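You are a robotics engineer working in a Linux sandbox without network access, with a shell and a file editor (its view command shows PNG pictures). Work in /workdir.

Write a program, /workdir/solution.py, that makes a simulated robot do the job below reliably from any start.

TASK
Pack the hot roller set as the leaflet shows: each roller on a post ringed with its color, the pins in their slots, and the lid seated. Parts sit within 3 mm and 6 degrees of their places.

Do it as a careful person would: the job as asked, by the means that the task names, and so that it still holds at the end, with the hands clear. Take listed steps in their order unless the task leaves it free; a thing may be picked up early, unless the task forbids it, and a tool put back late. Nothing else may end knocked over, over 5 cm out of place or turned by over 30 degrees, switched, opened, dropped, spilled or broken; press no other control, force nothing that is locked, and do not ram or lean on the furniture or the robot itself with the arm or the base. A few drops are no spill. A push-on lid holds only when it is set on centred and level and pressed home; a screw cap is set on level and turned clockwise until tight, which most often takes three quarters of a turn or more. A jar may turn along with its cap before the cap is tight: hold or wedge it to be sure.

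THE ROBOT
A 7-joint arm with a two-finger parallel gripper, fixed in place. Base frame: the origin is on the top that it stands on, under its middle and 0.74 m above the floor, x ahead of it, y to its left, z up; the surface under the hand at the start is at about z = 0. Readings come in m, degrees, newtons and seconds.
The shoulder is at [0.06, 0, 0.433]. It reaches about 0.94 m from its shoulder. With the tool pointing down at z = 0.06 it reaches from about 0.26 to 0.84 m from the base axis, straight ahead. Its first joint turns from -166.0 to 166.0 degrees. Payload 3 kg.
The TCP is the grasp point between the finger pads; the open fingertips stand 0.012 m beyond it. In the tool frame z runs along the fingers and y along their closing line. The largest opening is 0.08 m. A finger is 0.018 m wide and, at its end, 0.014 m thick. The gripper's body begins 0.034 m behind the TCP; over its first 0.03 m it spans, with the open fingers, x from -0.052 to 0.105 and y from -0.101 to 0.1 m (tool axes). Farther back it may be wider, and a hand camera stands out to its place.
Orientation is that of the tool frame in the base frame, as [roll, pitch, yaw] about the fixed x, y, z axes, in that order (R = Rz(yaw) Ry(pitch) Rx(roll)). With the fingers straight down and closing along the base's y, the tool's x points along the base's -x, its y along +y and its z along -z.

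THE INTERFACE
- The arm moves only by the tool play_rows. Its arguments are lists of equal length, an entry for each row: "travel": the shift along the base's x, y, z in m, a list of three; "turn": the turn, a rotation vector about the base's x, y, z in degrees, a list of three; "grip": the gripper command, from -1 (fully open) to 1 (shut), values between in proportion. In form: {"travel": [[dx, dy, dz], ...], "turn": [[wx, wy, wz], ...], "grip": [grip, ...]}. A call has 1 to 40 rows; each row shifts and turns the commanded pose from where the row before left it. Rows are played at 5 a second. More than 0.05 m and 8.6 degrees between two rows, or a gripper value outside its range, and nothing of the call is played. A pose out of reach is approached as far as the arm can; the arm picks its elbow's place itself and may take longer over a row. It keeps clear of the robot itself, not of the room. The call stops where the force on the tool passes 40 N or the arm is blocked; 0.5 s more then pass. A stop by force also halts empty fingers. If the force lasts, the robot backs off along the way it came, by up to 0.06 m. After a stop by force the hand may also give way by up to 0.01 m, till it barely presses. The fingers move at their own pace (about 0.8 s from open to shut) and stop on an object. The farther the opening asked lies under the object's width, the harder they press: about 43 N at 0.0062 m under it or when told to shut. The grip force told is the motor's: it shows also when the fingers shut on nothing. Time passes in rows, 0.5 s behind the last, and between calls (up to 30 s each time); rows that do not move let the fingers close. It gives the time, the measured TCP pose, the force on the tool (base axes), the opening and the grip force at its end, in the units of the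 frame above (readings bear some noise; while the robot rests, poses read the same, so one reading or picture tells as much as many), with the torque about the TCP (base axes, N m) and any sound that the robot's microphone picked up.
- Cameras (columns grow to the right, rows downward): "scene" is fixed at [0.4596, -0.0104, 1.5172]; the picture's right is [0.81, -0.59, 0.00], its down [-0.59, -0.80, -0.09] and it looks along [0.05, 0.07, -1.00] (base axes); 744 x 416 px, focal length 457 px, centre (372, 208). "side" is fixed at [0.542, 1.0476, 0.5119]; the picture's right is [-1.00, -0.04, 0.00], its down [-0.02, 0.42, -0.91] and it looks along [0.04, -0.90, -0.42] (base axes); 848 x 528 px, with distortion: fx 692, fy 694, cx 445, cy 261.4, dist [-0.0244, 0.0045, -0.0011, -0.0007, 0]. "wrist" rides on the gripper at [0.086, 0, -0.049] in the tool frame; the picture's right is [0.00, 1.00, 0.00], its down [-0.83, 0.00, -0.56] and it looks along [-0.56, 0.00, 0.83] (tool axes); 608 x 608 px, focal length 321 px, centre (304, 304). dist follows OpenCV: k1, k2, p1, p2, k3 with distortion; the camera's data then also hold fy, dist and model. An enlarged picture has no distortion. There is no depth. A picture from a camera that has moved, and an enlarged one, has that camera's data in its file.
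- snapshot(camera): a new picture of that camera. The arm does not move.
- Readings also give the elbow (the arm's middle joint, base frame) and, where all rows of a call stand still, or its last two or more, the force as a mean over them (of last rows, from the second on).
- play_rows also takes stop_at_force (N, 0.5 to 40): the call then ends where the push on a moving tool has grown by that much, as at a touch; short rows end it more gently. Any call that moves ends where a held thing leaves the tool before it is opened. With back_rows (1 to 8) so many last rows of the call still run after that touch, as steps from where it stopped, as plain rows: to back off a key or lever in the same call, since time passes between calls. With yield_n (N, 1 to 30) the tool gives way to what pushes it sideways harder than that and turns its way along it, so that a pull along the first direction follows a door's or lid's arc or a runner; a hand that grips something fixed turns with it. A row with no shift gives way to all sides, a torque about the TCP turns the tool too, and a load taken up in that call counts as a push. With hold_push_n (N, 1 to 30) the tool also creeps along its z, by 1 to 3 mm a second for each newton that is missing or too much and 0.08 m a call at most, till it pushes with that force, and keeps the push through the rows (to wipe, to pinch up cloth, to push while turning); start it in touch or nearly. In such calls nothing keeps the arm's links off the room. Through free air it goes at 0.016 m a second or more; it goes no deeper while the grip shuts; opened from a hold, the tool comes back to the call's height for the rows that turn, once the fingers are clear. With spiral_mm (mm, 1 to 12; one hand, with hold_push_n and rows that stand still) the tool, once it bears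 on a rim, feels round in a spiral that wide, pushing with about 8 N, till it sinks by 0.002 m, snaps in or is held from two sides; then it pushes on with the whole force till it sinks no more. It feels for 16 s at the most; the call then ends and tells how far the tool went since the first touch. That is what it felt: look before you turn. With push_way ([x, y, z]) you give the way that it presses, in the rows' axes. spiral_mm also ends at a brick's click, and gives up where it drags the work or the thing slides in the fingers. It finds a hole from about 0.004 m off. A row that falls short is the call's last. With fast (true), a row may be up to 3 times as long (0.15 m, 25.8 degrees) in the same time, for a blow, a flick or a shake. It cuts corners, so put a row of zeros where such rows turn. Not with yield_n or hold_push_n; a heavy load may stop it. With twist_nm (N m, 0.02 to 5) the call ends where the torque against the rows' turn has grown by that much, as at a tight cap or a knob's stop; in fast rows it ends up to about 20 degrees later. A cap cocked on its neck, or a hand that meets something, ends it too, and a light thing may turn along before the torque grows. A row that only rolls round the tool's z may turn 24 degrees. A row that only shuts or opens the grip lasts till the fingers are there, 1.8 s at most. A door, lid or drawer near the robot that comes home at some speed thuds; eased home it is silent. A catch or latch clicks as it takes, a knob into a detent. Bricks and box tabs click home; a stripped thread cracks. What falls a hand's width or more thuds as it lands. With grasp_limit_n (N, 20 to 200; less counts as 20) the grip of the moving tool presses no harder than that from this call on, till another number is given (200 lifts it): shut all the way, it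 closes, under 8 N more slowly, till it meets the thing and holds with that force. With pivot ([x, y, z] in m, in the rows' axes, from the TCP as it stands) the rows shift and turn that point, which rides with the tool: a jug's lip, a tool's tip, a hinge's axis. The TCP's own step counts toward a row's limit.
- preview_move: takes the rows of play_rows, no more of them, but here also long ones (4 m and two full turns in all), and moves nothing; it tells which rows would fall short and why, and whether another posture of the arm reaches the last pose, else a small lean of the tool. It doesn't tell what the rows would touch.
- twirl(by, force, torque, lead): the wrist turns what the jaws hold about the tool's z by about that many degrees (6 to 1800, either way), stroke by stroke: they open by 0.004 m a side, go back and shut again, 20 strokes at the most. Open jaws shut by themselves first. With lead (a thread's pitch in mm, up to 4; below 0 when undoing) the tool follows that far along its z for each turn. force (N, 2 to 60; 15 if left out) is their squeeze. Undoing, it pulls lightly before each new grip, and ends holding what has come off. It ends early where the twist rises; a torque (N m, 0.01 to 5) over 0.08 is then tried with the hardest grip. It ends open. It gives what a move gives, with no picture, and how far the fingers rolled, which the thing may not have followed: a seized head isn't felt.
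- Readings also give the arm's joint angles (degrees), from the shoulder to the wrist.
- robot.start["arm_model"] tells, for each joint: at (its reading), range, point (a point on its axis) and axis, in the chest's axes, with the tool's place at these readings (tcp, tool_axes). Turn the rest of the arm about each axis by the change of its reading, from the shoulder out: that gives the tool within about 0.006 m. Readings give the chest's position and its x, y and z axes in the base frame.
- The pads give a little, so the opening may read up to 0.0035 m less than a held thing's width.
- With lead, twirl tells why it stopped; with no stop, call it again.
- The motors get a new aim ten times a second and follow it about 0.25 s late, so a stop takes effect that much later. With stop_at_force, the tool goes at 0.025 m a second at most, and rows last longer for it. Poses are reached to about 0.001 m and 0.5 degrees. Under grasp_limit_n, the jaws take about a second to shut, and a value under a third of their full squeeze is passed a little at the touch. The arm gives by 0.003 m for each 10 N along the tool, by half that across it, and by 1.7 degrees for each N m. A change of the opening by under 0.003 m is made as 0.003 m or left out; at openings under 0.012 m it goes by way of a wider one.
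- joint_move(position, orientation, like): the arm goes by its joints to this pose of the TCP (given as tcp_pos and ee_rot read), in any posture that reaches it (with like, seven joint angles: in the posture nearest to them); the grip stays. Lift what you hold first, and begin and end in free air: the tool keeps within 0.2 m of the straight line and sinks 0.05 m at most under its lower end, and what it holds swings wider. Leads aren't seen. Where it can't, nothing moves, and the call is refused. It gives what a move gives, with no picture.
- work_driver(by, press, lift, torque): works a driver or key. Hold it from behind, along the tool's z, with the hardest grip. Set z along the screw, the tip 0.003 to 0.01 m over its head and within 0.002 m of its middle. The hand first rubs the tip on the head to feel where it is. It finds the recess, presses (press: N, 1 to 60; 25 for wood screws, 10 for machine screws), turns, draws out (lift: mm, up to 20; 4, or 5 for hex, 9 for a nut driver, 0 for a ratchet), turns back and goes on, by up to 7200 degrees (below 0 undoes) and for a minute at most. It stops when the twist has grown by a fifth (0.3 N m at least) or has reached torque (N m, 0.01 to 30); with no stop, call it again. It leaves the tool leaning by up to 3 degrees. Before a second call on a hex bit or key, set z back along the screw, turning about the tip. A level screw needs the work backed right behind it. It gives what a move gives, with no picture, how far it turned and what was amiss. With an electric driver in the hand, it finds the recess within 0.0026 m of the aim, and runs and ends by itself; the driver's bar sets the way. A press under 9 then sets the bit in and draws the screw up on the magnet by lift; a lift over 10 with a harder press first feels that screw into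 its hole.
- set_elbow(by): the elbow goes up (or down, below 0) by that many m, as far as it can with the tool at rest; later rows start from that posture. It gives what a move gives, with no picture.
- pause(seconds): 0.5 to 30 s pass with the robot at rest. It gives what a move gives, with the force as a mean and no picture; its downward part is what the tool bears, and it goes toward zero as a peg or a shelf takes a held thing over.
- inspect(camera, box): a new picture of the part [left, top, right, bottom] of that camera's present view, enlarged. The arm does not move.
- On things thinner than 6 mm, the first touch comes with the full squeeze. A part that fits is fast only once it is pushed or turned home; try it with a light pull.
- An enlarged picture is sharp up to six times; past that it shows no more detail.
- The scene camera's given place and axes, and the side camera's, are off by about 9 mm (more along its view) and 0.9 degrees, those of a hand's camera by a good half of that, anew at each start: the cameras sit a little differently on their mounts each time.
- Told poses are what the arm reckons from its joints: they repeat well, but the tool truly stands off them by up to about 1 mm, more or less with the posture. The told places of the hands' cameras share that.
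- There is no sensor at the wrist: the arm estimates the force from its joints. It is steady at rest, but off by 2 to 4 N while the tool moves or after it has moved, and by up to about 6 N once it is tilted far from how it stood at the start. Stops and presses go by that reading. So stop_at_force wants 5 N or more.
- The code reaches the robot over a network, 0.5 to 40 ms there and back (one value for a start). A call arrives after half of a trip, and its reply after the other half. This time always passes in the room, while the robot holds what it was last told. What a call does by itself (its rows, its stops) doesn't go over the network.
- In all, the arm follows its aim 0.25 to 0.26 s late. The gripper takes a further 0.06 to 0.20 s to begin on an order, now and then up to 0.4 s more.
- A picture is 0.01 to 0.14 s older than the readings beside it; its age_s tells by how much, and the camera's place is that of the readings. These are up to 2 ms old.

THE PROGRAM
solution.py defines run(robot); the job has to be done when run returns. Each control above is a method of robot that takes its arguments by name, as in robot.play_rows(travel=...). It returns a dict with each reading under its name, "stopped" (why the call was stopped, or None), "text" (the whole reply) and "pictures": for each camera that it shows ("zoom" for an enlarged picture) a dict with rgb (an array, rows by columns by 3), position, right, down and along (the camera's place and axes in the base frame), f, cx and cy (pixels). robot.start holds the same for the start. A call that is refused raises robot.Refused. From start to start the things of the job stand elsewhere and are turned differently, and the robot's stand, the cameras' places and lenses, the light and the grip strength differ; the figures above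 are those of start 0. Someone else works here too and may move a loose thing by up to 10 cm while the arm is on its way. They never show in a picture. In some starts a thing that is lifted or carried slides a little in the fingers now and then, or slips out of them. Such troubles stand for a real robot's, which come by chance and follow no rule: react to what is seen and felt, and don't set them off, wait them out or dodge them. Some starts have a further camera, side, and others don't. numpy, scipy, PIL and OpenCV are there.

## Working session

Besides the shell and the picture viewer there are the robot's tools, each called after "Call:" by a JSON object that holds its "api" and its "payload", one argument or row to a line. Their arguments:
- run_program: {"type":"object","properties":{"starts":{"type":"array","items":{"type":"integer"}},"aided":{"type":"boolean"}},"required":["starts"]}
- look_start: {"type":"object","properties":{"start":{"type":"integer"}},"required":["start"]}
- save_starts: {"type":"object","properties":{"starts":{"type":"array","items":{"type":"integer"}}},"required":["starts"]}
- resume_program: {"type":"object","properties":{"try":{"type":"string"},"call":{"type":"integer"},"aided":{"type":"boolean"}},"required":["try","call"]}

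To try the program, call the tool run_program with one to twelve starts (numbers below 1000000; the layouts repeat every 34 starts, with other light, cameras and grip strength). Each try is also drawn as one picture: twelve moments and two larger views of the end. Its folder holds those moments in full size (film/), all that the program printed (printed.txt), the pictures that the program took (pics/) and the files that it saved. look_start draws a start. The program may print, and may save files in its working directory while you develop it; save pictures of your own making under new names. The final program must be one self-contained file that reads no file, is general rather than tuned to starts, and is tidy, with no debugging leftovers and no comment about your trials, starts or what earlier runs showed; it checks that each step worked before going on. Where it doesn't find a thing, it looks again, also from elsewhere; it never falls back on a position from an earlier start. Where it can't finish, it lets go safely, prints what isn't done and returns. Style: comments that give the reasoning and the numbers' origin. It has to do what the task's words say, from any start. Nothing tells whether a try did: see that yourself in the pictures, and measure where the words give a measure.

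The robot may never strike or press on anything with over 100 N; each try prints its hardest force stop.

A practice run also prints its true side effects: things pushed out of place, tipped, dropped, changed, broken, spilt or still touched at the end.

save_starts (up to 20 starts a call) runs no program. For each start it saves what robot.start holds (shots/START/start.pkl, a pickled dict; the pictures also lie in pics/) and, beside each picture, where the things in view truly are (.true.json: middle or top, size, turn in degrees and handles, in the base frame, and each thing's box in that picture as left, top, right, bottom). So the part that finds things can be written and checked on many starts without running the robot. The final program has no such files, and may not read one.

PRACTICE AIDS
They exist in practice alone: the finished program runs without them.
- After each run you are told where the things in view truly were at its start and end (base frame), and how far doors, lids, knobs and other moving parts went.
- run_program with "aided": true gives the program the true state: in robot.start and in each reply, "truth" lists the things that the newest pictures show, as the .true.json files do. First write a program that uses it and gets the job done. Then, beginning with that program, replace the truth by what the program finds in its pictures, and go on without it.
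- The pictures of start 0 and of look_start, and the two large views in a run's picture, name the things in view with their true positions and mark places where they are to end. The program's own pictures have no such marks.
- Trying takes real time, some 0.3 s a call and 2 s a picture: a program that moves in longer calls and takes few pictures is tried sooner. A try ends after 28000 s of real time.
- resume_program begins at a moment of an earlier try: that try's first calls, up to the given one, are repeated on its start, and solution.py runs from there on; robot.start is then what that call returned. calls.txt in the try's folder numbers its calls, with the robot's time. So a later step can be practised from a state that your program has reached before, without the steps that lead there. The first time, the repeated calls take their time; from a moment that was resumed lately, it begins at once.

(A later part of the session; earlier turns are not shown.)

```bash
cd /workdir && cat src/a_geometry.py src/c_world.py
```

```text
"""Packs the hot roller set in the leaflet's order: jumbo, large and small rollers, pins, lid.

Everything is found with the wrist camera. A sweep over the table gives the layout; the heater,
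whose shape is known, then serves to calibrate the camera's mount. Each part is looked at again
just before it is gripped, and its seat just before it is lowered. It goes down under a force
limit and is checked in a last picture. A part that gets away is sought, measured from several
sides and taken up as it lies. Lengths are in m, angles in degrees, poses are 4 x 4 matrices.
"""
import contextlib
import copy
import functools
import itertools
from dataclasses import dataclass

import cv2
import numpy as np
from scipy.ndimage import gaussian_filter, gaussian_filter1d
from scipy.optimize import least_squares
from scipy.spatial.distance import cdist
from scipy.spatial.transform import Rotation

# ---------------------------------------------------------------------------------------------
# The kit, as measured in close pictures from several sides. A thing's origin is the middle of
# its foot, with z up and x along its longer side.

ROLLER_RADIUS = {'jumbo': 0.020, 'large': 0.0165, 'small': 0.013}
ROLLER_HEIGHT = 0.062
DOT_RADIUS = 0.0035                          # the white dot on a roller's closed end

PIN_HEIGHT = 0.062
PIN_HEAD = ((-0.0115, 0.0115), (-0.003, 0.003), (0.046, 0.062))     # x, y and z spans
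PIN_LEGS = (-0.01, 0.01)                     # x of its two wires
PIN_LEAN = 0.0045                            # a slot's play lets the head lean so far either way
PIN_IN_RACK = 0.004                          # height of a pin's tips while it stands in the rack
RACK = ((-0.02, 0.02), (-0.077, 0.077), (0.0, 0.03))
RACK_SLOTS = 0.03 * np.arange(-2, 3)         # along its y

LID = ((-0.146, 0.146), (-0.0728, 0.0728), (0.0, 0.0805))
LID_HANDLE = ((-0.0343, 0.0343), (-0.0075, 0.0075), (0.082, 0.1003))

HEATER_BASE = ((-0.155, 0.155), (-0.08, 0.08), (0.0, 0.039))        # the lid rests on this
DECK = ((-0.141, 0.141), (-0.068, 0.068), (0.039, 0.046))         # and fits round this
PIN_BLOCK = ((0.0954, 0.1316), (-0.0582, 0.0582), (0.046, 0.072))
HEATER_BODY = (HEATER_BASE, DECK, PIN_BLOCK)
POST_TOP = 0.092
POST_TIP_RADIUS = {'jumbo': 0.0066, 'large': 0.0046, 'small': 0.0026}
# Where the parts' origins belong, in the heater's frame and in the leaflet's order.
SEATS = ([('jumbo', (-0.1098 + 0.0551 * i, 0.0321, 0.046)) for i in range(4)]
         + [('large', (-0.1138 + 0.047 * i, -0.035, 0.046)) for i in range(3)]
         + [('small', (0.0244 + 0.041 * i, -0.035, 0.046)) for i in range(2)]
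         + [('pin', (0.1135, 0.024 * i, 0.049)) for i in range(-2, 3)]
         + [('lid', (0.0, 0.0, 0.039))])
KINDS = list(dict.fromkeys(kind for kind, _ in SEATS))

# An A3 sheet that leans back by 30 degrees; its x points from its foot to its back.
LEAFLET_WIDTH, LEAFLET_HEIGHT, LEAFLET_LEAN = 0.42, 0.265, np.tan(np.radians(30))

# Hue span and least saturation of each paint, once the heater's white is made neutral. The three
# neighbouring hues lie at 280, 300 and 328 degrees.
PAINT = {'jumbo': (258, 290, 0.25), 'lid': (290, 316, 0.25), 'large': (316, 360, 0.25),
         'small': (165, 195, 0.45), 'pin': (43, 63, 0.61)}
# Sums of red, green and blue that fall off at the edge of a paint, whatever lies behind it.
CONTRAST = {'jumbo': (0.4, -1, 0.6), 'lid': (0.6, -1, 0.4), 'large': (1, -0.9, -0.1),
            'small': (-1, 0.55, 0.45), 'pin': (0.5, 0.5, -1), 'paper': (1, 0, -0.7),
            'bright': (0.33, 0.33, 0.33), 'dark': (-0.33, -0.33, -0.33)}

# ---------------------------------------------------------------------------------------------
# The robot, from its data sheet, its arm model and pictures of it. The hand's frame is the
# tool's, turned so that z points up the fingers and x the way the camera looks.

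TOOL_TO_HAND = np.diag([-1.0, 1.0, -1.0])
CAMERA = (-0.086, 0.0, 0.049)
SHOULDER = np.array([0.06, 0.0, 0.433])
WRIST_HEIGHT, WRIST_OFFSET = 0.207, 0.088    # from the TCP to joint 6: up the hand, then across
UPPER_ARM, FOREARM = 0.3266, 0.3928
LINK_RADIUS, FOREARM_BEND = 0.065, 0.06      # the forearm meets the wrist from its left side
MAX_GAP = 0.08
PLATE = ((-0.20, 0.16), (-0.14, 0.23), (0.07, 0.10))                # the arm is bolted to this
FINGER = (((-0.009, 0.009), (0.0, 0.014), (-0.012, 0.006)),         # y counts from the pad
          ((-0.010, 0.010), (0.0, 0.017), (0.006, 0.010)),
          ((-0.010, 0.010), (0.0, 0.0215), (0.010, 0.016)),
          ((-0.011, 0.011), (0.0, 0.027), (0.016, 0.034)))
HAND_BODY = (((-0.024, 0.024), (-0.102, 0.102), (0.034, 0.05)),
             ((-0.032, 0.032), (-0.102, 0.102), (0.05, 0.107)),
             ((0.0, 0.052), (-0.016, 0.016), (0.04, 0.085)),        # connector
             ((-0.114, -0.075), (-0.015, 0.015), (0.046, 0.085)),   # camera
             ((-0.10, 0.0), (-0.012, 0.012), (0.065, 0.10)),        # its bracket
             ((-0.05, 0.05), (-0.09, 0.09), (0.107, 0.15)),
             ((-0.05, 0.05), (-0.05, 0.05), (0.15, 0.28)))


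# ---------------------------------------------------------------------------------------------
# Geometry

def pose(position=(0, 0, 0), yaw=0.0, tilt=0.0, roll=0.0):
    frame = np.eye(4)
    frame[:3, :3] = Rotation.from_euler('ZYX', [yaw, tilt, roll], degrees=True).as_matrix()
    frame[:3, 3] = position
    return frame


def nudge(change):
    """The pose for a shift and a rotation vector (radians), six numbers in all."""
    frame = np.eye(4)
    frame[:3, :3] = cv2.Rodrigues(np.array(change[3:], float))[0]
    frame[:3, 3] = change[:3]
    return frame


def apply(frame, points):
    return np.asarray(points, float) @ frame[:3, :3].T + frame[:3, 3]


def local(frame, points):
    return (np.asarray(points, float) - frame[:3, 3]) @ frame[:3, :3]


def raised(frame, height):
    return pose((0, 0, height)) @ frame


def swivelled(frame, angle):
    """Turned about the vertical through its origin."""
    return pose(frame[:3, 3], angle) @ pose(-frame[:3, 3]) @ frame


def angles(frame):
    """Yaw, tilt and roll, as pose() takes them."""
    return Rotation.from_matrix(frame[:3, :3]).as_euler('ZYX', degrees=True)


def apart(a, b):
    """Distance between two poses, seen from above."""
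    return np.linalg.norm(a[:2, 3] - b[:2, 3])


def turned(a, b):
    """The angle between two poses' attitudes."""
    return np.degrees(Rotation.from_matrix(a[:3, :3].T @ b[:3, :3]).magnitude())


def polar(point):
    """Distance from the arm's base axis, and bearing."""
    x, y = point[0] - SHOULDER[0], point[1] - SHOULDER[1]
    return np.hypot(x, y), np.degrees(np.arctan2(y, x))


def cartesian(radius, bearing, z):
    turn = np.radians(bearing)
    return np.array([SHOULDER[0] + radius * np.cos(turn), SHOULDER[1] + radius * np.sin(turn), z])


def lattice(xs, ys, zs):
    return np.stack(np.meshgrid(xs, ys, zs, indexing='ij'), -1).reshape(-1, 3).astype(float)


def corners(box):
    return lattice(*box)


def box_surface(box, step):
    points = lattice(*[np.linspace(lo, hi, int((hi - lo) / step) + 2) for lo, hi in box])
    low, high = np.array(box).T
    return points[((points == low) | (points == high)).any(1)]


def circle(radius, z, count=24):
    turn = np.linspace(0, 2 * np.pi, count, endpoint=False)
    return np.c_[radius * np.cos(turn), radius * np.sin(turn), np.full(count, z)]


def box_distance(boxes, points):
    """Distance of each point from the nearest box; below zero inside it."""
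    boxes = np.asarray(boxes).reshape(-1, 3, 2)
    out = np.abs(points[:, None] - boxes.mean(2)) - np.ptp(boxes, axis=2) / 2
    return (np.linalg.norm(np.maximum(out, 0), axis=2) + np.minimum(out.max(2), 0)).min(1)


def finger_boxes(gap):
    return [(x, sorted(side * (gap / 2 + np.array(y))), z)
            for x, y, z in FINGER for side in (-1, 1)]


def leaflet_points(across, heights):
    points = lattice([0], across, heights)
    points[:, 0] = points[:, 2] * LEAFLET_LEAN
    return points


def body(kind):
    """Points whose convex hull is the painted body of a part (box edges are rounded by 2 mm)."""
    if kind in ROLLER_RADIUS:
        return np.vstack([circle(ROLLER_RADIUS[kind], z) for z in (0, ROLLER_HEIGHT)])
    box = np.array(PIN_HEAD if kind == 'pin' else LID_HANDLE)
    ball = lattice([-1, 0, 1], [-1, 0, 1], [-1, 0, 1])
    ball = 0.002 * ball / np.maximum(np.linalg.norm(ball, axis=1), 1)[:, None]
    return (corners(box + (0.002, -0.002))[:, None] + ball).reshape(-1, 3)


def standing(kind):
    """A part's pose as it stands at the origin: on the table or, for a pin, in the rack."""
    return pose((0, 0, PIN_IN_RACK if kind == 'pin' else 0))


def lying(kind):
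    """The pose of a roller or pin that lies on the table at the origin, its top toward +x."""
    height = ROLLER_RADIUS.get(kind, PIN_HEAD[1][1])
    return pose((-ROLLER_HEIGHT / 2, 0, height), 0, 90) @ pose(yaw=90)


def middle(kind, frame):
    return apply(frame, body(kind).mean(0))


# ---------------------------------------------------------------------------------------------
# What is known about the table

@dataclass(eq=False)
class Part:
    kind: str
    frame: np.ndarray
    distance: float = 0.0                    # from the camera, when it was measured
    seen_in: View = None
    askew: bool = False                      # fallen over, or resting on something else


def solid(kind):
    """Points all over a part, for keeping clear of it."""
    if kind == 'lid':
        return np.vstack([box_surface(LID, 0.012), box_surface(LID_HANDLE, 0.006)])
    if kind == 'pin':                        # a finger slides past the head's rounded edges
        head = np.array(PIN_HEAD) + [(0, 0), (0.001, -0.001), (0, 0)]
        return np.vstack([box_surface(head, 0.006), lattice(PIN_LEGS, [0], [0, 0.015, 0.03])])
    return np.vstack([circle(ROLLER_RADIUS[kind], z) for z in np.linspace(0, ROLLER_HEIGHT, 5)]
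                     + [circle(ROLLER_RADIUS[kind] / 2, ROLLER_HEIGHT)])


def packed(kind):
    """Points all over the room that a part may take up in its seat."""
    leans = (-PIN_LEAN, PIN_LEAN) if kind == 'pin' else (0,)
    return np.vstack([solid(kind) + (0, lean, 0) for lean in leans])


def post(kind):
    return np.vstack([circle(POST_TIP_RADIUS[kind] + 0.003, z, 8)
                      for z in np.linspace(0, POST_TOP - DECK[2][1], 4)])


HEATER_SOLID = np.vstack([box_surface(box, 0.012) for box in HEATER_BODY]
                         + [post(kind) + at for kind, at in SEATS if kind in ROLLER_RADIUS])
# The board is thick and rests on its back edge, so its face is 5 mm nearer than its foot seems.
LEAFLET_SOLID = leaflet_points(np.linspace(-0.5, 0.5, 36) * LEAFLET_WIDTH,
                               np.linspace(0, LEAFLET_HEIGHT, 24)) - (0.005, 0, 0)
# The plate and the arm's foot, a column of about 0.09 m radius.
ROBOT_SOLID = np.vstack([box_surface(PLATE, 0.012)] + [circle(0.09, z, 40) + (SHOULDER[0], 0, 0)
                                                       for z in np.arange(0.1, 0.5, 0.015)])


def is_home(kind, frame, seat):
    """Within the task's 3 mm and 6 degrees. A lid caught on the deck's edge is 1.4 degrees off."""
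    off = local(seat, apply(frame, (0, 0, 0.031))) - (0, 0, 0.031)
    lean = np.degrees(np.arccos(min(frame[2, 2], 1)))
    yaw = 0 if kind in ROLLER_RADIUS else (angles(frame)[0] - angles(seat)[0] + 90) % 180 - 90
    return (np.linalg.norm(off) < 0.003 and abs(off[2]) < 0.002 and abs(yaw) < 6
            and lean < (0.9 if kind == 'lid' else 6))


def lined_up(a, b):
    """Whether two poses fit one rack: up to two slots apart, with the 25 degrees of a far view."""
    across, along, _ = np.abs(local(a, b[:3, 3]))
    return along < 0.07 and across < 0.005 + 0.15 * along and abs(a[:3, 0] @ b[:3, 0]) > 0.9


class World:
    def __init__(self):
        self.heater = self.leaflet = self.rack = None
        self.loose = []                      # parts that are still to be packed
        self.filled = set()                  # indices into SEATS

    def seat(self, index):
        return self.heater @ pose(SEATS[index][1])

    def open_seats(self, kind):
        return [i for i, (k, _) in enumerate(SEATS) if k == kind and i not in self.filled]

    def parts(self, kind):
        return [part for part in self.loose if part.kind == kind]

    def racked(self):
        return [pin for pin in self.parts('pin') if not pin.askew]

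    def missing(self, kind):
        return len(self.open_seats(kind)) - len(self.parts(kind))

    def obstacles(self, but=()):
        """Points all over what is known, but for some parts, some seats' contents or 'rack'."""
        things = [(self.heater, HEATER_SOLID), (self.leaflet, LEAFLET_SOLID),
                  (None if 'rack' in but else self.rack, box_surface(RACK, 0.01))]
        things += [(self.seat(i), packed(SEATS[i][0])) for i in self.filled if i not in but]
        things += [(part.frame, solid(part.kind)) for part in self.loose if part not in but]
        return np.vstack([ROBOT_SOLID] + [apply(frame, points) for frame, points in things
                                          if frame is not None])

    def measure_heater(self, views, guess=None):
        """Fits the heater anew; False if its edges aren't there. A real shift needs more proof."""
        guess = self.heater if guess is None else guess
        frame, share = fit(views, heater_shape(self.filled), guess, ON_TABLE, reaches=(6, 3, 2))
        agrees = share > np.interp(apart(frame, self.heater), (0.001, 0.003), (0.4, 0.7))
        if agrees:
            self.heater = frame
        return agrees

    def is_seated(self, views, index):
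        """Whether the newest view shows a seat's part home; the lid's height takes two views."""
        kind, seat = SEATS[index][0], self.seat(index)
        if kind in ROLLER_RADIUS:
            return any(np.linalg.norm(dot[:2] - seat[:2, 3]) < 0.003
                       for dot in find_dots(views[-1], kind, seat[2, 3] + ROLLER_HEIGHT))
        if kind == 'lid':
            frame, share = fit(views, part_shape(kind), seat, ANYHOW)
            return len(views) > 1 and share > 0.5 and is_home(kind, frame, seat)
        frame, share = fit(views[-1:], part_shape(kind), seat, ON_TABLE)
        along, across, _ = np.abs(local(seat, frame[:3, 3]))
        return share > 0.5 and along < 0.003 and across < 0.003 + PIN_LEAN

    def behind_leaflet(self, view, points):
        """Which points the leaflet hides; paint seen there belongs to its drawings."""
        eye, spots = local(self.leaflet, view.frame()[:3, 3]), local(self.leaflet, points)
        before, behind = (p[..., :1] - p[..., 2:] * LEAFLET_LEAN for p in (eye, spots))
        crossing = eye + (spots - eye) * before / (before - behind + 1e-9)
        return (((before * behind)[..., 0] < 0) & (np.abs(crossing[..., 1]) < LEAFLET_WIDTH / 2)
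                & (crossing[..., 2] < LEAFLET_HEIGHT))

    def could_stand_at(self, view, kind, point):
        """Whether paint seen at this point may be that of a part standing on the table."""
        others = [apply(self.seat(i), packed(kind)) for i in self.filled if SEATS[i][0] == kind]
        others += [apply(part.frame, body(kind)) for part in self.parts(kind) if part.askew]
        return (polar(point)[0] < 0.95 and view.shows(point[None])[0]
                and not self.behind_leaflet(view, point)
                and (np.abs(local(self.heater, point)[:2]) > np.array(HEATER_BASE)[:2, 1]).any()
                and not any(view.sample(view.hull_mask(other), point[None])[0] for other in others))

    def standing_parts(self, view, kind):
        """The poses of the standing parts of one kind that a picture shows."""
        if kind in ROLLER_RADIUS:
            frames = [pose((dot[0], dot[1], 0)) for dot in find_dots(view, kind, ROLLER_HEIGHT)
                      if self.could_stand_at(view, kind, dot)]
            # A roller on its side shows a dot as well, but no body below that.
            return [frame for frame in frames if painted_share(view, kind, frame) > 0.6]
        height = middle(kind, standing(kind))[2]
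        patches = [(mask, view.on_plane(pixel, height)) for mask, pixel in blobs(view.paint(kind))]
        frames = [match_blob(view, mask, point, kind) for mask, point in patches
                  if self.could_stand_at(view, kind, point)]
        frames = [frame for frame in frames if frame is not None]
        if kind == 'lid':
            return frames
        # A pin that lies flat can look like one that stands, but only the rack holds pins up.
        return [frame for frame in frames if self.in_rack(frame)
                or sum(lined_up(frame, other) for other in frames) > 1]

    def slot(self, pin):
        """The pose that a pin in the rack would have if it didn't lean."""
        if self.rack is not None:
            slots = local(pin.frame, apply(self.rack, lattice([0], RACK_SLOTS, [PIN_IN_RACK])))
            nearest = slots[np.linalg.norm(slots, axis=1).argmin()]
            if np.linalg.norm(nearest) < PIN_LEAN + 0.002:
                return pin.frame @ pose((0, nearest[1], 0))
        return pin.frame

    def in_rack(self, frame):
        """Whether a pin stands where the rack or another standing pin was last seen."""
        return (any(apart(frame, pin.frame) < 0.015 for pin in self.racked())
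                or (self.rack is not None and lined_up(self.rack, frame)))

    def update(self, view):
        """Notes the parts that a picture shows, and forgets those whose place it shows empty."""
        for kind in filter(self.open_seats, KINDS):
            for frame in self.standing_parts(view, kind):
                distance = np.linalg.norm(view.frame()[:3, 3] - frame[:3, 3])
                self.note(Part(kind, frame, distance, view))
        # Seen at a slant, a part may only be hidden behind another.
        self.loose = [part for part in self.loose if part.askew
                      or view.slant(part.frame[:3, 3]) > 45
                      or not view.shows(apply(part.frame, body(part.kind))).all()
                      or painted_share(view, part.kind, part.frame) > 0.1]
        spots = np.array([pin.frame[:2, 3] for pin in self.racked()])
        if len(spots) == 5 and cdist(spots, spots).max() < 0.14:    # the rack is under its pins
            row = np.linalg.svd(spots - spots.mean(0))[2][0]
            self.rack = pose(np.append(spots.mean(0), 0), np.degrees(np.arctan2(-row[0], row[1])))

    def note(self, new):
        # Two things can't stand nearer together than this; for pins it is half the rack's pitch.
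        same = {'pin': 0.015, 'lid': 0.14}.get(new.kind, 0.025)
        for old in self.parts(new.kind):
            distance = np.linalg.norm(middle(old.kind, old.frame) - middle(new.kind, new.frame))
            if distance < same:
                self.loose.remove(old)
                # The closer look was better, unless the two differ by more than a far one is off.
                if old.distance < new.distance > 0.3 and distance < 0.01 * new.distance:
                    new.frame, new.distance, new.askew = old.frame, old.distance, old.askew
        self.loose.append(new)

    def evidence(self, view, kind):
        """1 on paint that nothing known accounts for, -1 off the paint, 0 where neither is sure."""
        things = [(part.kind, apply(part.frame, body(part.kind))) for part in self.loose]
        for index, (other, _) in enumerate(SEATS[:-1]):
            if index in self.filled:
                things.append((other, apply(self.seat(index), packed(other))))
            elif other in ROLLER_RADIUS:     # the shiny post mirrors its ring
                things += [(other, apply(self.seat(index), points))
                           for points in (post(other), circle(ROLLER_RADIUS[other], 0))]
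        paint = cv2.morphologyEx(view.paint(kind), cv2.MORPH_OPEN, np.ones((3, 3), np.uint8))
        image = (2 * paint - 1) * view.clear
        for other, points in things:
            if local(view.frame(), points)[:, 2].min() > 0.02:
                hull = cv2.dilate(view.hull_mask(points), np.ones((7, 7), np.uint8)) > 0
                image[hull & ((image < 0) | (other in (kind, 'lid')))] = 0
        ground = view.on_plane(np.dstack(np.indices(image.shape)[::-1]), 0)
        image[self.behind_leaflet(view, ground) & (image > 0)] = 0
        return image

    def hints(self, view, kind):
        """Places where a picture shows enough unexplained paint for a part, the likeliest first."""
        hints = []
        for mask, pixel in blobs(self.evidence(view, kind) > 0):
            point = view.on_plane(pixel, 0.04)
            scale = local(view.frame(), point)[2] / view.focal
            # Edge-on, a pin's head shows 100 mm2, and the other parts at least 500 mm2.
            size = mask.sum() * scale ** 2 / (100e-6 if kind == 'pin' else 500e-6)
            if polar(point)[0] < 0.95 and 0.4 < size < 15:
                hints.append((size, point))
        return [point for _, point in sorted(hints, key=lambda hint: -hint[0])]

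    def adopt(self, kind, frame):
        """Takes in a part that was measured in any attitude: it may be home, standing or askew."""
        for index in self.open_seats(kind):
            if is_home(kind, frame, self.seat(index)):
                self.filled.add(index)
                return
        # On the bare table its height and lean are known better than they can be measured.
        centre, axis = middle(kind, frame), frame[:3, 2]
        stances = [(standing(kind), angles(frame)[0])]
        stances += [(lying(kind), np.degrees(np.arctan2(axis[1], axis[0])))] * (kind != 'lid')
        for stance, yaw in stances:
            rest = pose(yaw=yaw) @ stance
            rest[:2, 3] += (centre - middle(kind, rest))[:2]
            leeway = {'lid': 1.5, 'pin': 15}.get(kind, 6)
            if (abs(middle(kind, rest)[2] - centre[2]) < 0.003
                    and rest[:3, 2] @ axis > np.cos(np.radians(leeway))):
                return self.note(Part(kind, rest, askew=stance[2, 2] < 0.5))
        self.note(Part(kind, frame, askew=True))
```

```bash
cd /workdir && cat src/e_plan.py
```

```text
# ---------------------------------------------------------------------------------------------
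# Choosing grips

@dataclass(eq=False)
class Grasp:
    grip: np.ndarray     # the hand's pose in the part's frame
    width: float
    cost: float          # weighed against millimetres of clearance
    slack: float = 0.008                     # how much wider than the part the fingers come down

    @property
    def approach_gap(self):
        return min(self.width + self.slack, MAX_GAP)

    @property
    def view_gap(self):                      # wide enough to show a pin's neighbours
        return max(self.approach_gap, 0.056)

    @property
    def release_gap(self):                   # under 0.012 the jaws would open wider first
        return max(self.width + 0.006, 0.0125)


TILTS = (0, 10, -10, 20, -20, 30, -30, 40, -40, 50)      # about the closing line: pads stay flat


def tip_depth(tilt):
    """How far the fingertips' lowest corner lies under the TCP."""
    return 0.012 * np.cos(np.radians(tilt)) + 0.009 * abs(np.sin(np.radians(tilt)))


def top_grasps(kind):
    """Ways to hold a part from its top."""
    found = []
    for tilt in TILTS:
        if kind == 'lid':
            # The fingertips stay 5 mm over the lid's top, across the handle or end to end. A grip
            # off the middle wins a few millimetres of reach.
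            x, z = 0.005 * np.sin(np.radians(tilt)), LID[2][1] + 0.005 + tip_depth(tilt)
            holds = [(x + shift, z, 0, 0.016, abs(shift) * 333) for shift in (0, 0.015, -0.015)]
            holds += [(x, z, 90, 0.068, 3), (x + 0.004 * np.sign(tilt), z, 90, 0.068, 6)]
        elif kind == 'pin':
            # Across the head, which sets a leaning pin straight; end to end it would swivel.
            holds = [(0, PIN_HEIGHT + rise, 0, 0.006, 1000 * rise) for rise in (0, 0.003)]
        else:
            holds = [(0, ROLLER_HEIGHT - depth, 0, 2 * ROLLER_RADIUS[kind], cost)
                     for depth, cost in ((0.012, 0), (0.004, 2))]
        found += [Grasp(pose(yaw=yaw) @ pose((x, 0, z), 0, tilt), width, cost + abs(tilt) / 5)
                  for x, z, yaw, width, cost in holds]
    if kind == 'lid':                        # the lid is wide enough to meet a leaning hand
        top = box_surface(LID, 0.01)
        found = [grasp for grasp in found if Bulk(grasp.width).distance(grasp.grip, top) > 0.0015]
    return found


def side_grasps(kind):
    """Ways to hold a roller or pin that lies on the table, the fingertips 1.5 mm or more above it.

    A hand that leans by 45 degrees toward the part's top can set it upright by leaning as far the
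    other way. The other grips serve to lay it down again, better turned or more in the open.
    """
    found = []
    for tilt in (0, 15, -25, 30, 45):
        low = tip_depth(tilt) + 0.0015
        if kind == 'pin':                    # only the fingertips' lowest corner reaches its head
            corner = apply(pose(tilt=tilt), (0.009 * np.sign(tilt), 0, -0.012))[0]
            # On top of something, its lean is unsure: 2 mm higher up, they still get half of it.
            holds = [(0.054 - side * corner, z, 90 - 90 * side, 0.023)
                     for side in (-1, 1) for z in (low, low + 0.002)]
        else:                                # raised by 8 mm, the pads still reach past its axis
            radius = ROLLER_RADIUS[kind]
            holds = [(spot, max(radius, low), yaw, 2 * radius)
                     for spot in (0.058, 0.05, 0.031, 0.004) for yaw in (0, 180)]
            holds += [(0.031, radius + 0.008, yaw, 2 * radius) for yaw in (0, 180)]
            # End to end. On the heater's deck, the highest of these clears the packed rollers.
            holds += [(0.031, max(z, low), yaw, ROLLER_HEIGHT)
                      for yaw in (90, -90) for z in (radius, radius + 0.008, 0.031)]
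        found += [Grasp(np.linalg.inv(lying(kind)) @ pose((spot - 0.031, 0, z), yaw, tilt), width,
                        abs(tilt) / 15 + 100 * abs(spot - 0.045) + 600 * (z - low), 0.012)
                  for spot, z, yaw, width in holds]
    return found


def grasps(part):
    return top_grasps(part.kind) + (side_grasps(part.kind)
                                    if part.askew and part.kind != 'lid' else [])


def symmetries(kind):
    return [pose(yaw=yaw) for yaw in range(0, 360, 15 if kind in ROLLER_RADIUS else 180)]


def leanings(frame, angle):
    """A pin's pose, upright and leaning either way in the play of its slot."""
    pivot = pose((0, 0, 0.008))
    return [frame @ pivot @ pose(roll=lean) @ np.linalg.inv(pivot) for lean in (0, angle, -angle)]


def around(obstacles, frame):
    """Those that the hand or the forearm could meet while the hand is at frame."""
    return obstacles[np.linalg.norm(obstacles[:, :2] - frame[:2, 3], axis=1) < 0.45]


def straddling(hand, part):
    """The hand's pose shifted so that its fingers come down on both sides of a part as it is."""
    return hand @ pose((0, local(hand, middle(part.kind, part.frame))[1], 0))


# ---------------------------------------------------------------------------------------------
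# Choosing the next move

# How far a part is into its seat when it is home. Two fifths of that are enough to guide it, so a
# roller or a pin may be let go early where the hand has no room. A pin always is: the fingers then
# stay above its neighbours.
ENGAGEMENT = {'pin': 0.023, **dict.fromkeys(ROLLER_RADIUS, POST_TOP - DECK[2][1])}
DROPS = {kind: np.linspace(0, 0.6 * depth, 5) for kind, depth in ENGAGEMENT.items()}
DROPS.update(pin=DROPS['pin'][-1:], lid=(0,))
# How far the play of a slot lets a pin lean, and the hand with it: in the rack, and in the heater
# while it is less than half-way in. That wins reach and room near the arm's foot.
RACK_PLAY, SEAT_PLAY = 6, 8


@dataclass
class Plan:
    part: Part
    seat: int                                # None: the part is only moved, for a better grip
    grasp: Grasp
    pick: np.ndarray                         # poses of the hand
    place: np.ndarray
    drop: float
    merit: float

    @property
    def kind(self):
        return self.part.kind

    @property
    def held(self):
        """The part's pose in the hand's frame."""
        return np.linalg.inv(self.grasp.grip)

    @property
    def draws_rack(self):
        return self.seat is None and self.kind == 'pin' and not self.part.askew

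    @property
    def rakes(self):
        return self.grasp.width == 0


class Planner:
    def __init__(self, world, arm):
        self.world, self.arm = world, arm
        self.table = []                      # (view, where it shows the bare table)
        self.mishaps = []                    # poses of the hand in plans that went wrong
        self.verdicts = {}                   # the robot's answers on poses of the hand
        self.drawn_from = []                 # where the rack stood each time that it was slid

    def options(self, frames, kind, grasp, room, drops=(0,)):
        """(merit, hand pose, drop) for each way to hold a part at one of these poses, best first.

        drop is how far above its pose the part has to be let go for the hand to keep clear, and
        room(hand, drop) gives the clearance then. Merit is counted in millimetres of clearance.
        """
        options = []
        for frame, turn in itertools.product(frames, symmetries(kind)):
            hand = frame @ turn @ grasp.grip
            # The hand comes from above: it leans by 70 degrees at most, and by 35 along its pads.
            if hand[2, 2] < 0.34 or abs(hand[2, 1]) > 0.57 or arm_line(hand) is None:
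                continue
            mishaps = sum(apart(hand, old) < 0.015 and turned(hand, old) < 8
                          for old in self.mishaps)
            if mishaps > 3:                  # so that the roundabout ways get their turn
                continue
            price = (5 * mishaps + 2 * (frame is not frames[0]) + 10 * abs(hand[2, 1])
                     + abs(wrist_turn(hand) - 20) / 100 + 4 * (wrist_bend(hand) < -28))
            for drop in drops:
                clearance = room(hand, drop)
                if clearance > 0.001:
                    options.append((1000 * min(clearance, 0.008) - 300 * (drop - drops[0]) - price,
                                    hand, drop))
                if clearance > 0.006:
                    break
        return sorted(options, key=lambda option: -option[0])

    def picks(self, part, choices, shift=(0, 0, 0)):
        """The options of each grasp for taking a part up, from its place or shifted from there."""
        world, frames, company = self.world, [part.frame], [part]
        if part in world.racked():           # the fingers will be threaded in between the pins
            frames, company = leanings(world.slot(part), RACK_PLAY), world.racked()
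        frames = [pose(shift) @ frame for frame in frames]
        part = Part(part.kind, pose(shift) @ part.frame)
        obstacles = around(world.obstacles(but=company), part.frame)

        def options(grasp):
            high, low = Bulk(grasp.view_gap), Bulk(grasp.approach_gap)

            def room(hand, _):
                stops = [hand, straddling(hand, part)] if len(frames) > 1 else [hand]
                return min([high.clearance(backed_off(hand, HOVER), obstacles)]
                           + [low.clearance(stop, obstacles) for stop in stops])
            return self.options(frames, part.kind, grasp, room)
        return {grasp: options(grasp) for grasp in choices}

    def places(self, part, frames, choices, drops=(0,)):
        """The options of each grasp for putting a part down at one of these poses."""
        world, kind = self.world, part.kind
        # Packed pins are loose in their slots: the fingers only have to miss them while shut.
        pins = [seat for seat in world.filled if SEATS[seat][0] == kind == 'pin']
        loose = np.vstack([np.empty((0, 3))] + [apply(world.seat(i), packed(kind)) for i in pins])
        firm = around(world.obstacles(but=pins + ([part] if part.askew else [])), frames[0])
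        # A part on the heater has to pass over its neighbours.
        foot = apply(frames[0], solid(kind))[:, 2].min()
        rise = max(HOVER, CRUISE - foot) if foot > 0.02 else HOVER

        def options(grasp):
            opened, shut = Bulk(grasp.release_gap), Bulk(grasp.width)

            def room(hand, drop):
                if shut.distance(raised(hand, drop), loose) < 0.001:
                    return 0
                return min(opened.clearance(raised(hand, z), firm) for z in (rise, drop))
            return self.options(frames, kind, grasp, room, drops)
        return {grasp: options(grasp) for grasp in choices}

    @staticmethod
    def combine(part, seat, picks, places):
        """Plans that take a part up and put it down with one and the same grip."""
        return [Plan(part, seat, grasp, pick, place, drop, up + down - grasp.cost)
                for grasp in places for up, pick, _ in picks[grasp][:3]
                for down, place, drop in places[grasp][:3]]

    def reaches(self, hand):
        key = hand.round(4).tobytes()
        if key not in self.verdicts:
            high = raised(hand, HOVER)
            outside = high.copy()
            outside[:3, 3] = cartesian(0.45, polar(hand[:3, 3])[1], 0.25)
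            self.verdicts[key] = self.arm.can_follow(
                leg(self.arm.hand, outside) + leg(outside, high) + leg(high, hand))
        return self.verdicts[key]

    def has_way(self, plan):
        """A steep hand may be within the joints' ranges at both ends of a way, but not between."""
        over, laden = backed_off(plan.pick, HOVER), Bulk(plan.grasp.width, plan)
        trips = [(perch(polar(over[:3, 3])[1]), over, Bulk(plan.grasp.view_gap))]
        if not plan.rakes:
            trips.append((over, laden.lifted(plan.place, CRUISE), laden))
        return all(any(routes(*trip, self.world.obstacles(but=[plan.part]))) for trip in trips)

    def best(self, plans):
        """The best plan that the robot's own preview passes, or None."""
        for plan in sorted(plans, key=lambda plan: -plan.merit)[:60]:
            if (self.reaches(plan.pick) and self.reaches(raised(plan.place, plan.drop))
                    and (not plan.part.askew or self.has_way(plan))):
                return plan
        return None

    def is_bare(self, centre, radius):
        """Whether the survey saw the bare table all round a place."""
        ring = centre * (1, 1, 0) + circle(radius, 0)
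        bare = [view.sample(image * view.clear, ring) for view, image in self.table]
        return np.max(bare, 0).mean() > 0.9

    def free_spots(self, part, taken):
        """Bare places at an easy radius where a part can be set down, the nearest first."""
        obstacles = np.vstack([self.world.obstacles(but=[part]), *taken])
        obstacles = obstacles[obstacles[:, 2] < 0.15]
        # A lying part needs room for a leaning hand as well.
        size = LID[0][1] if part.kind == 'lid' else 0.07 if part.askew else 0.02
        spots = [pose(cartesian(radius, bearing, 0)) for bearing in range(-90, 91, 6)
                 for radius in np.arange(0.4 if part.askew else 0.32, 0.66, 0.04)]
        for spot in sorted(spots, key=lambda spot: apart(spot, part.frame)):
            if (np.linalg.norm(obstacles[:, :2] - spot[:2, 3], axis=1).min() > size + 0.035
                    and self.is_bare(spot[:3, 3], size + 0.03) and apart(spot, part.frame) > 0.05):
                yield spot

    def regrip(self, part, picks, taken=()):
        """A plan to set a part down in the open, clear of taken points: upright, if it can be."""
        kind = part.kind
        picks = {grasp: options for grasp, options in picks.items() if options}
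        spots = list(itertools.islice(self.free_spots(part, taken), 0, 24, 3)) if picks else []
        frames = [spot @ pose(yaw=angles(part.frame)[0]) for spot in spots if kind != 'pin']
        if part.askew and kind != 'lid':
            # The hand will lean toward the part's top. It needs room for that, and it can't lean
            # away from the arm's base.
            steep = [grasp for grasp in side_grasps(kind) if grasp.grip[2, 2] > 0.7]
            frames += sorted((spot @ pose(yaw=polar(spot[:3, 3])[1] + turn) @ lying(kind)
                              for spot in spots for turn in (160, 90)),
                             key=lambda at: not any(self.picks(Part(kind, at), steep).values()))
        plans = (self.best(self.combine(part, None, picks, self.places(part, [frame], picks)))
                 for frame in frames)
        return next(filter(None, plans), None)

    def make_room(self, hemmed):
        """A plan to move a roller or the lid that keeps the hand off a part, or None."""
        world, loose, centre = self.world, self.world.loose, middle(hemmed.kind, hemmed.frame)
        gaps = {part: cdist(apply(part.frame, solid(part.kind))[:, :2], [centre[:2]]).min()
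                for part in loose if part is not hemmed and part.kind != 'pin'}
        # The hand's body stands out by 0.1 on both sides of the fingers.
        near = [part for part in sorted(gaps, key=gaps.get) if gaps[part] < 0.12]
        needed = [centre + circle(radius, 0) for radius in (0.04, 0.08, 0.12)]
        world.loose = [part for part in loose if part not in near]
        would_help = near and self.choose_among([hemmed])
        world.loose = loose
        plans = (self.regrip(part, self.picks(part, grasps(part)), needed) for part in near)
        return next(filter(None, plans), None) if would_help else None

    def aside(self, plan):
        """A plan to stand a roller that doesn't go onto its post in the open, or None.

        In a leaning hand it may have swivelled into line with the fingers. Held half-way between
        the two attitudes, it leans too little to fall over, whichever of them it has.
        """
        if plan.seat is None or plan.kind not in ROLLER_RADIUS:
            return None
        grip = plan.grasp.grip
        halfway = Grasp(grip @ pose(tilt=-angles(grip)[1] / 2), plan.grasp.width, 0)
        return self.regrip(Part(plan.kind, plan.part.frame), {halfway: [(0, plan.pick, 0)]})

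    def draw(self, hemmed):
        """A plan to slide the rack a little, by one of its pins, so that another one gets room."""
        world, choices = self.world, top_grasps('pin')
        if world.rack is None or len(self.drawn_from) > 2:
            return None
        pins, home = world.racked(), (self.drawn_from + [world.rack])[0]
        others = world.obstacles(but=pins + ['rack'])
        ends = [hemmed, max(pins, key=lambda pin: apart(pin.frame, hemmed.frame))]

        def merit(shift):                    # of the pin that is then worst off
            return min(max((options[0][0] - grasp.cost for grasp, options
                            in self.picks(pin, choices, shift).items() if options), default=-99)
                       for pin in ends) - 100 * np.linalg.norm(shift)

        def drawn(pick, shift):
            # Pulled off its middle, the rack lags by the 7 degrees of play that a pin's legs have
            # in their slot; the hand leads by as much.
            lever = np.cross(world.rack[:3, 3] - pick[:3, 3], shift)[2] / 0.03 ** 2
            return pose(shift) @ swivelled(pick, 7 * np.clip(lever, -1, 1))

        # The rack has to stay well within 5 cm of where it stood.
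        shifts = [shift for radius in (0.015, 0.03) for shift in circle(radius, 0, 12)
                  if apart(pose(shift) @ world.rack, home) < 0.041
                  and box_distance(RACK, local(pose(shift) @ world.rack, others)).min() > 0.008]
        shifts = sorted([np.zeros(3)] + shifts, key=merit, reverse=True)
        for shift in itertools.takewhile(np.any, shifts):
            plan = self.best([
                Plan(pin, None, grasp, pick, drawn(pick, shift), 0,
                     room - grasp.cost - 50 * apart(pin.frame, world.rack))
                for pin in pins for grasp, options in self.picks(pin, choices).items()
                for room, pick, _ in options
                if Bulk(grasp.approach_gap).clearance(drawn(pick, shift), others) > 0.004])
            if plan is not None:
                return plan
        return None

    def rake(self, pin):
        """A plan to drag a fallen pin into the open with the shut fingertips on its head, or None.

        One that stands on its edge is only pulled over, by a little more than its head's width.
        """
        head, flat = apply(pin.frame, body('pin')), abs(pin.frame[2, 1]) > 0.9
        top = np.append(head.mean(0)[:2], head[:, 2].max())
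        if top[2] > 0.03:                    # not on the table
            return None
        shut, obstacles = Bulk(0), self.world.obstacles(but=[pin])
        face = pin.frame[:3, 1] * (1, 1, 0)
        ways = circle(1, 0, 48) if flat else np.outer((1, -1), face / np.linalg.norm(face))
        lengths = np.arange(0.02, 0.31, 0.02) if flat else (0.025,)

        @functools.cache
        def worth(*shift):                   # in millimetres, of free room up to the hand's span
            free = min(cdist([top + shift], obstacles).min(), 0.12)
            usable = flat and any(self.picks(pin, side_grasps('pin'), shift).values())
            return 1000 * free + 100 * usable - 50 * np.linalg.norm(shift)

        def pulls(hand, way):
            shifts = itertools.takewhile(
                lambda shift: shut.clearance(pose(shift) @ hand, obstacles) > 0.002,
                np.outer(lengths, way))
            return [shift for shift in shifts if not flat or (
                worth(*shift) > worth(0, 0, 0) + 5 and self.is_bare(top + shift, 0.015))]

        def room(hand, _):                   # a leaning fingertip may catch an edge on the way down
            heights = np.linspace(0, HOVER, 13)
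            return min(shut.clearance(raised(hand, z), obstacles) for z in heights)

        # The fingertips' lowest edge goes onto a flat head, their middle onto an edge.
        presses = [Grasp(pose(tilt=tilt) @ pose((-0.009 * np.sign(tilt) * flat, 0, 0.012)), 0,
                         abs(tilt) / 10) for tilt in (0, 15, -15, 30, -30)]
        frames = [pose(top, yaw) for yaw in range(0, 180, 15)]
        starts = sorted(((merit - press.cost, press, hand) for press in presses
                         for merit, hand, _ in self.options(frames, 'pin', press, room)),
                        key=lambda start: -start[0])[:12]
        return self.best([Plan(pin, None, press, hand, pose(shift) @ hand, 0, merit + worth(*shift))
                          for merit, press, hand in starts
                          for way in ways for shift in pulls(hand, way)])

    def spare_slot(self, pin):
        """The open slot that a steeply leaning hand reaches best once the others are full."""
        def ease(seat):
            world = copy.copy(self.world)
            world.filled = set(range(len(SEATS) - 1)) - {seat}
            places = Planner(world, self.arm).places(
                pin, leanings(world.seat(seat), SEAT_PLAY), side_grasps('pin'), DROPS['pin'])
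            return sum(max(options[0][0], 0) for options in places.values() if options)
        return max(self.world.open_seats('pin'), key=ease)

    def choose_among(self, parts):
        """Room only shrinks as the heater fills, so the part or seat with the least goes first."""
        world, kind, askew, choices = self.world, parts[0].kind, parts[0].askew, grasps(parts[0])
        picks = {part: self.picks(part, choices) for part in parts}
        usable = [grasp for grasp in choices if any(picks[part][grasp] for part in parts)]
        places = {seat: self.places(parts[0], leanings(world.seat(seat), SEAT_PLAY) if kind == 'pin'
                                    else [world.seat(seat)], usable, DROPS[kind])
                  for seat in world.open_seats(kind)}
        plans = [plan for part in parts for seat in places
                 for plan in self.combine(part, seat, picks[part], places[seat])]
        # A fallen pin can't go into every slot, so one that it can go into is filled last.
        spare = self.spare_slot(parts[0]) if kind == 'pin' and not askew else None
        groups = [(part, [plan for plan in plans if plan.part is part]) for part in parts]
        groups += [(None, [plan for plan in plans if plan.seat == seat])
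                   for seat in places if seat != spare]
        for part, group in sorted(groups, key=lambda entry: max(
                (plan.merit for plan in entry[1]), default=-np.inf)):
            plan = (self.best([plan for plan in group if plan.seat != spare and plan.merit > 0])
                    or self.best(group))
            if part is not None and (askew or kind != 'pin'):
                plan = plan or self.regrip(part, picks[part])
            elif part is not None and (plan is None or plan.merit < 0):
                plan = self.draw(part) or plan
            if plan is not None:
                return plan
        return None

    def choose(self, kind):
        """The next move toward packing a part of this kind, or None; those askew come first."""
        parts = self.world.parts(kind)
        batches = [[part] for part in parts if part.askew]
        batches.append([part for part in parts if not part.askew])
        plans = itertools.chain(map(self.choose_among, filter(None, batches)),
                                (self.rake(part) for part in parts if kind == 'pin' and part.askew),
                                map(self.make_room, parts))
        return next(filter(None, plans), None)
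```

```bash
cd /workdir && cat src/d_motion.py; ls shots | head -50; ls shots/0/ shots/0/pics 2>/dev/null
```

```text
# ---------------------------------------------------------------------------------------------
# Where the hand can go

HOVER = 0.06             # above a grip: the camera sees the part there, clear of the fingertips
CRUISE = 0.12            # nothing loose is higher than 0.111, so hand and load travel above this
INNER = 0.33             # at this radius the hand can turn freely beside the arm's foot
WRIST_TURN = (-105, 195)                     # hand's yaw less its bearing: joint 7, with a margin
TOUCH = 10               # N: well over the force reading's drift of 2 to 4 N


def wrist_joints(hand):
    """The places of joints 7 and 6, and how far joint 7 is turned."""
    up = hand[:3, 2]
    top = hand[:3, 3] + WRIST_HEIGHT * up
    across = (SHOULDER - top) - (SHOULDER - top) @ up * up
    across /= np.linalg.norm(across) + 1e-9
    turn = np.degrees(np.arctan2(across @ hand[:3, 1], -across @ hand[:3, 0]))
    return top, top + WRIST_OFFSET * across, (turn + 135) % 360 - 135


def wrist_turn(hand):
    """The hand's yaw less its bearing, counted without a jump inside the range of joint 7."""
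    joint = wrist_joints(hand)[2]            # the two differ when the hand leans
    return joint + (angles(hand)[0] - polar(hand[:3, 3])[1] - joint + 180) % 360 - 180


def perch(bearing):
    """A pose above the leaflet's top, with every joint well within its range."""
    return pose(cartesian(0.45, bearing, 0.38), bearing)


def backed_off(hand, distance):
    """As nearly straight above as the hand can go while its pads stay in their planes."""
    up = (0, 0, 1) - hand[2, 1] * hand[:3, 1]
    return pose(distance * up / np.linalg.norm(up)) @ hand


def arm_line(hand):
    """Joint 7, joint 6, the forearm's end and the raised elbow; None if out of reach."""
    top, wrist, turn = wrist_joints(hand)
    span = np.linalg.norm(wrist - SHOULDER)
    # Joint 4 folds the arm to a span of 0.2125; asked for less, the arm turns its wrist over.
    if not (0.215 < span < UPPER_ARM + FOREARM - 0.0015 and WRIST_TURN[0] <= turn <= WRIST_TURN[1]):
        return None
    line = (wrist - SHOULDER) / span
    along = (UPPER_ARM ** 2 - FOREARM ** 2 + span ** 2) / (2 * span)
    rise = np.array([0, 0, 1]) - line[2] * line
    rise *= np.sqrt(UPPER_ARM ** 2 - along ** 2) / np.linalg.norm(rise)
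    left = np.cross(wrist - top, hand[:3, 2]) / WRIST_OFFSET
    return top, wrist, wrist + FOREARM_BEND * left, SHOULDER + along * line + rise


def wrist_bend(hand):
    """Joint 6, which ends at -33. Joint 5's axis is 12 degrees off the line of the forearm."""
    top, wrist, _, elbow = arm_line(hand)
    back = (elbow - wrist) / FOREARM
    return np.degrees(np.arctan2(back @ (wrist - top) / WRIST_OFFSET, back @ hand[:3, 2])) - 12


class Bulk:
    """The room that the hand takes up at some opening, and the part of a plan if it carries one."""

    def __init__(self, gap, carried=None):
        self.groups = [(np.eye(4), np.array(finger_boxes(gap) + list(HAND_BODY), float))]
        if carried is not None:
            points = solid(carried.kind)
            self.groups.append((carried.held, np.stack([points.min(0), points.max(0)], 1)[None]))

    def lowest(self, hand):
        return min((apply(hand @ frame, boxes.mean(2))[:, 2]
                    - np.ptp(boxes, axis=2) / 2 @ np.abs((hand @ frame)[2, :3])).min()
                   for frame, boxes in self.groups)

    def lifted(self, hand, floor):
        """The pose straight above at which nothing hangs lower than floor."""
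        return raised(hand, max(0, floor - self.lowest(hand)))

    def distance(self, hand, points):
        """From the nearest of these points, up to 0.03."""
        room = 0.03
        for frame, boxes in self.groups:
            spots = local(hand @ frame, points)
            near = (spots > boxes[..., 0].min(0) - room) & (spots < boxes[..., 1].max(0) + room)
            room = box_distance(boxes, spots[near.all(1)]).min(initial=room)
        return room

    def clearance(self, hand, obstacles):
        """The least room round hand, load and forearm, up to 0.03; -1 if out of reach."""
        line = arm_line(hand)
        if line is None:
            return -1.0
        lowest = self.lowest(hand)
        room = min(lowest, self.distance(hand, obstacles[obstacles[:, 2] > lowest - 0.03]))
        links = np.vstack([np.linspace(*line[:2], 3), np.linspace(*line[2:], 10)])
        underside = links[:, 2].min() - LINK_RADIUS
        high = obstacles[obstacles[:, 2] > underside - 0.03]
        high = high[polar(high.T)[0] > 0.2]  # the arm keeps its links clear of its own foot
        return min(room, underside, cdist(links, high).min(initial=1) - LINK_RADIUS)


def leg(start, goal):
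    """Poses from start to goal, a row apart, on a straight line that bends round the arm's foot.

    A straight line between two places on the table can't meet a wall, as an arc could.
    """
    def coordinates(hand):
        return np.array([*polar(hand[:3, 3]), hand[2, 3], wrist_turn(hand), *angles(hand)[1:]])

    first, last = coordinates(start), coordinates(goal)
    share = np.linspace(0, 1, 200)
    radius, bearing, z, turn, tilt, roll = (first + np.outer(share, last - first)).T
    sweep = np.radians(np.clip(abs(last[1] - first[1]), 0.01, 170))
    chord = first[0] * last[0] * np.sin(sweep) / (first[0] * np.sin(share * sweep)
                                                  + last[0] * np.sin((1 - share) * sweep))
    radius = np.maximum(chord, np.interp(share, (0, 1), np.minimum((first[0], last[0]), INNER)))
    places = cartesian(radius, bearing, z).T
    turns = np.c_[bearing + turn, tilt, roll]
    # A row may be 0.05 m and 8.6 degrees long; these steps stay well under that.
    effort = np.maximum(np.linalg.norm(np.diff(places, axis=0), axis=1) / 0.035,
                        np.abs(np.diff(turns, axis=0)).sum(1) / 7.5) + 1e-9
    effort = np.append(0, np.cumsum(effort))
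    stations = np.linspace(0, effort[-1], int(effort[-1]) + 2)[1:]
    rows = np.stack([np.interp(stations, effort, column) for column in np.c_[places, turns].T], 1)
    return [pose(row[:3], *row[3:]) for row in rows]


def routes(start, goal, bulk, obstacles):
    """Ways from start to goal with room for the hand and its load, the most direct first.

    Each rises straight up, crosses over at some height and radius, and comes straight down.
    """
    def crossing(hand, height, outer, upright):
        via = bulk.lifted(pose(hand[:3, 3], angles(hand)[0]) if upright else hand, height)
        radius, bearing = polar(via[:3, 3])
        via[:3, 3] = cartesian(np.clip(radius, INNER * (outer < 1), outer), bearing, via[2, 3])
        return via

    def risen(hand, floor):                  # beside its foot the arm can't fold far enough
        tops = (bulk.lifted(hand, level) for level in np.linspace(floor, 0, 13))
        return next((top for top in tops if arm_line(top) is not None), hand)

    def through(*stops):
        return [hand for a, b in zip(stops, stops[1:]) if not np.allclose(a, b, atol=1e-5)
                for hand in leg(a, b)]

    if apart(start, goal) < 0.02 and turned(start, goal) < 12:
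        yield leg(start, goal)
    # A steep hand may have no room to rise, or have to right itself on the way.
    for floor, upright in itertools.product((CRUISE, 0), (False, True)):
        first, last = risen(start, floor), risen(goal, floor)
        ends = min(bulk.clearance(hand, obstacles) for hand in (first, last))
        needed = np.clip(ends - 0.003, -0.002, 0.012)
        for rise, outer in itertools.product((0.015, 0.06, 0.11, 0.17), (1, 0.65, 0.5, INNER)):
            across = through(first, crossing(start, CRUISE + rise, outer, upright),
                             crossing(goal, CRUISE + rise, outer, upright), last)
            if all(bulk.clearance(hand, obstacles) >= needed for hand in across):
                yield through(start, first) + across + through(last, goal) + [goal]


class Setback(Exception):
    """A step went wrong in a way that another look and another try may mend."""


class Arm:
    """The robot's controls, in poses of the hand."""

    SQUEEZE = 30         # N: firm for parts of a few grams, and shuts the jaws gently

    def __init__(self, robot):
        self.robot, self.reading = robot, robot.start
        self.grip = 1 - 2 * min(self.gap / MAX_GAP, 1)
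        self.wary = False                    # after a bump: every move is slow and ends at a touch

    @property
    def hand(self):
        frame = pose(self.reading['tcp_pos'], *self.reading['ee_rot'][::-1])
        frame[:3, :3] = frame[:3, :3] @ TOOL_TO_HAND
        return frame

    @property
    def gap(self):
        return self.reading['finger_gap']

    def rows(self, path):
        steps = list(zip([self.hand] + path, path))
        turns = Rotation.from_matrix([b[:3, :3] @ a[:3, :3].T for a, b in steps])
        return {'travel': [(b[:3, 3] - a[:3, 3]).tolist() for a, b in steps],
                'turn': turns.as_rotvec(degrees=True).tolist(), 'grip': [self.grip] * len(steps)}

    def can_follow(self, path):
        outline = path[::-1][::len(path) // 39 + 1][::-1]
        try:
            return 'would fall short' not in self.robot.preview_move(**self.rows(outline))
        except self.robot.Refused:           # longer than a preview may be
            return False

    def follow(self, path, force=None, **options):
        """Plays a path, and a row at rest so that the readings settle; gives why it stopped.

        With a force to stop at, the arm goes slowly.
        """
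        limit = {'stop_at_force': force or 2 * TOUCH} if force or self.wary else {}
        rows = self.rows(path + path[-1:])
        for first in range(0, len(path) + 1, 40):
            piece = {name: values[first:first + 40] for name, values in rows.items()}
            self.reading = self.robot.play_rows(**piece, **limit, **options)
            if self.reading['stopped']:
                return self.reading['stopped']
        return None

    def move(self, goal, force=None):
        return self.follow(leg(self.hand, goal), force)

    def creep(self, goal, force=TOUCH, row=0.002, **options):
        """Goes straight toward what may be hard: a stop takes over a row, at 3 to 7 N a mm."""
        back = (self.hand - goal)[:3, 3]
        shares = np.linspace(1, 0, int(np.linalg.norm(back) / row) + 2)[1:]
        return self.follow([pose(back * share) @ goal for share in shares], force, **options)

    def drag(self, way):
        """Slides the hand along while it bears down with 5 N, a little over the reading's drift.

        A hard thing that is rubbed over the table can catch with a jolt, so a row is only 1 mm.
        """
        self.creep(pose(way) @ self.hand, 1.5 * TOUCH, 0.001, hold_push_n=5, push_way=[0, 0, -1])

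    def set_gap(self, gap):
        self.grip = 1 - 2 * min(gap / MAX_GAP, 1)
        self.reading = self.robot.play_rows(travel=[[0, 0, 0]], turn=[[0, 0, 0]], grip=[self.grip],
                                            grasp_limit_n=self.SQUEEZE)

    def wait(self, seconds):
        self.reading = self.robot.pause(seconds=seconds)

    @property
    def twisted(self):
        """Rows let the joints drift: joint 3 swings the elbow out, joint 5 turns the wrist over."""
        return (np.abs(self.reading['joint angles'])[[2, 4]] > (60, 90)).any()

    def untwist(self, bearing):
        """Goes by the joints to a posture with the elbow up and the wrist straight."""
        self.reading = self.robot.joint_move(
            position=perch(bearing)[:3, 3].tolist(), orientation=[180, 0, bearing - 180],
            like=[bearing, -12, 0, 140, 0, 52, 0])

    def raise_elbow(self):
        """The elbow sags sideways on long swings; the reach is reckoned with it up."""
        line = arm_line(self.hand)
        sag = 0 if line is None else float(line[-1][2] - self.reading['elbow'][2])
        if sag > 0.012:
            self.reading = self.robot.set_elbow(by=sag)


0
1
10
11
12
13
14
15
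16
17
18
19
2
20
21
22
23
24
25
26
27
28
29
3
30
31
32
33
4
5
6
7
8
9
shots/0/:
pics
start.pkl

shots/0/pics:
000_scene.json
000_scene.png
000_scene.true.json
000_side.json
000_side.png
000_side.true.json
000_wrist.json
000_wrist.png
000_wrist.true.json
```

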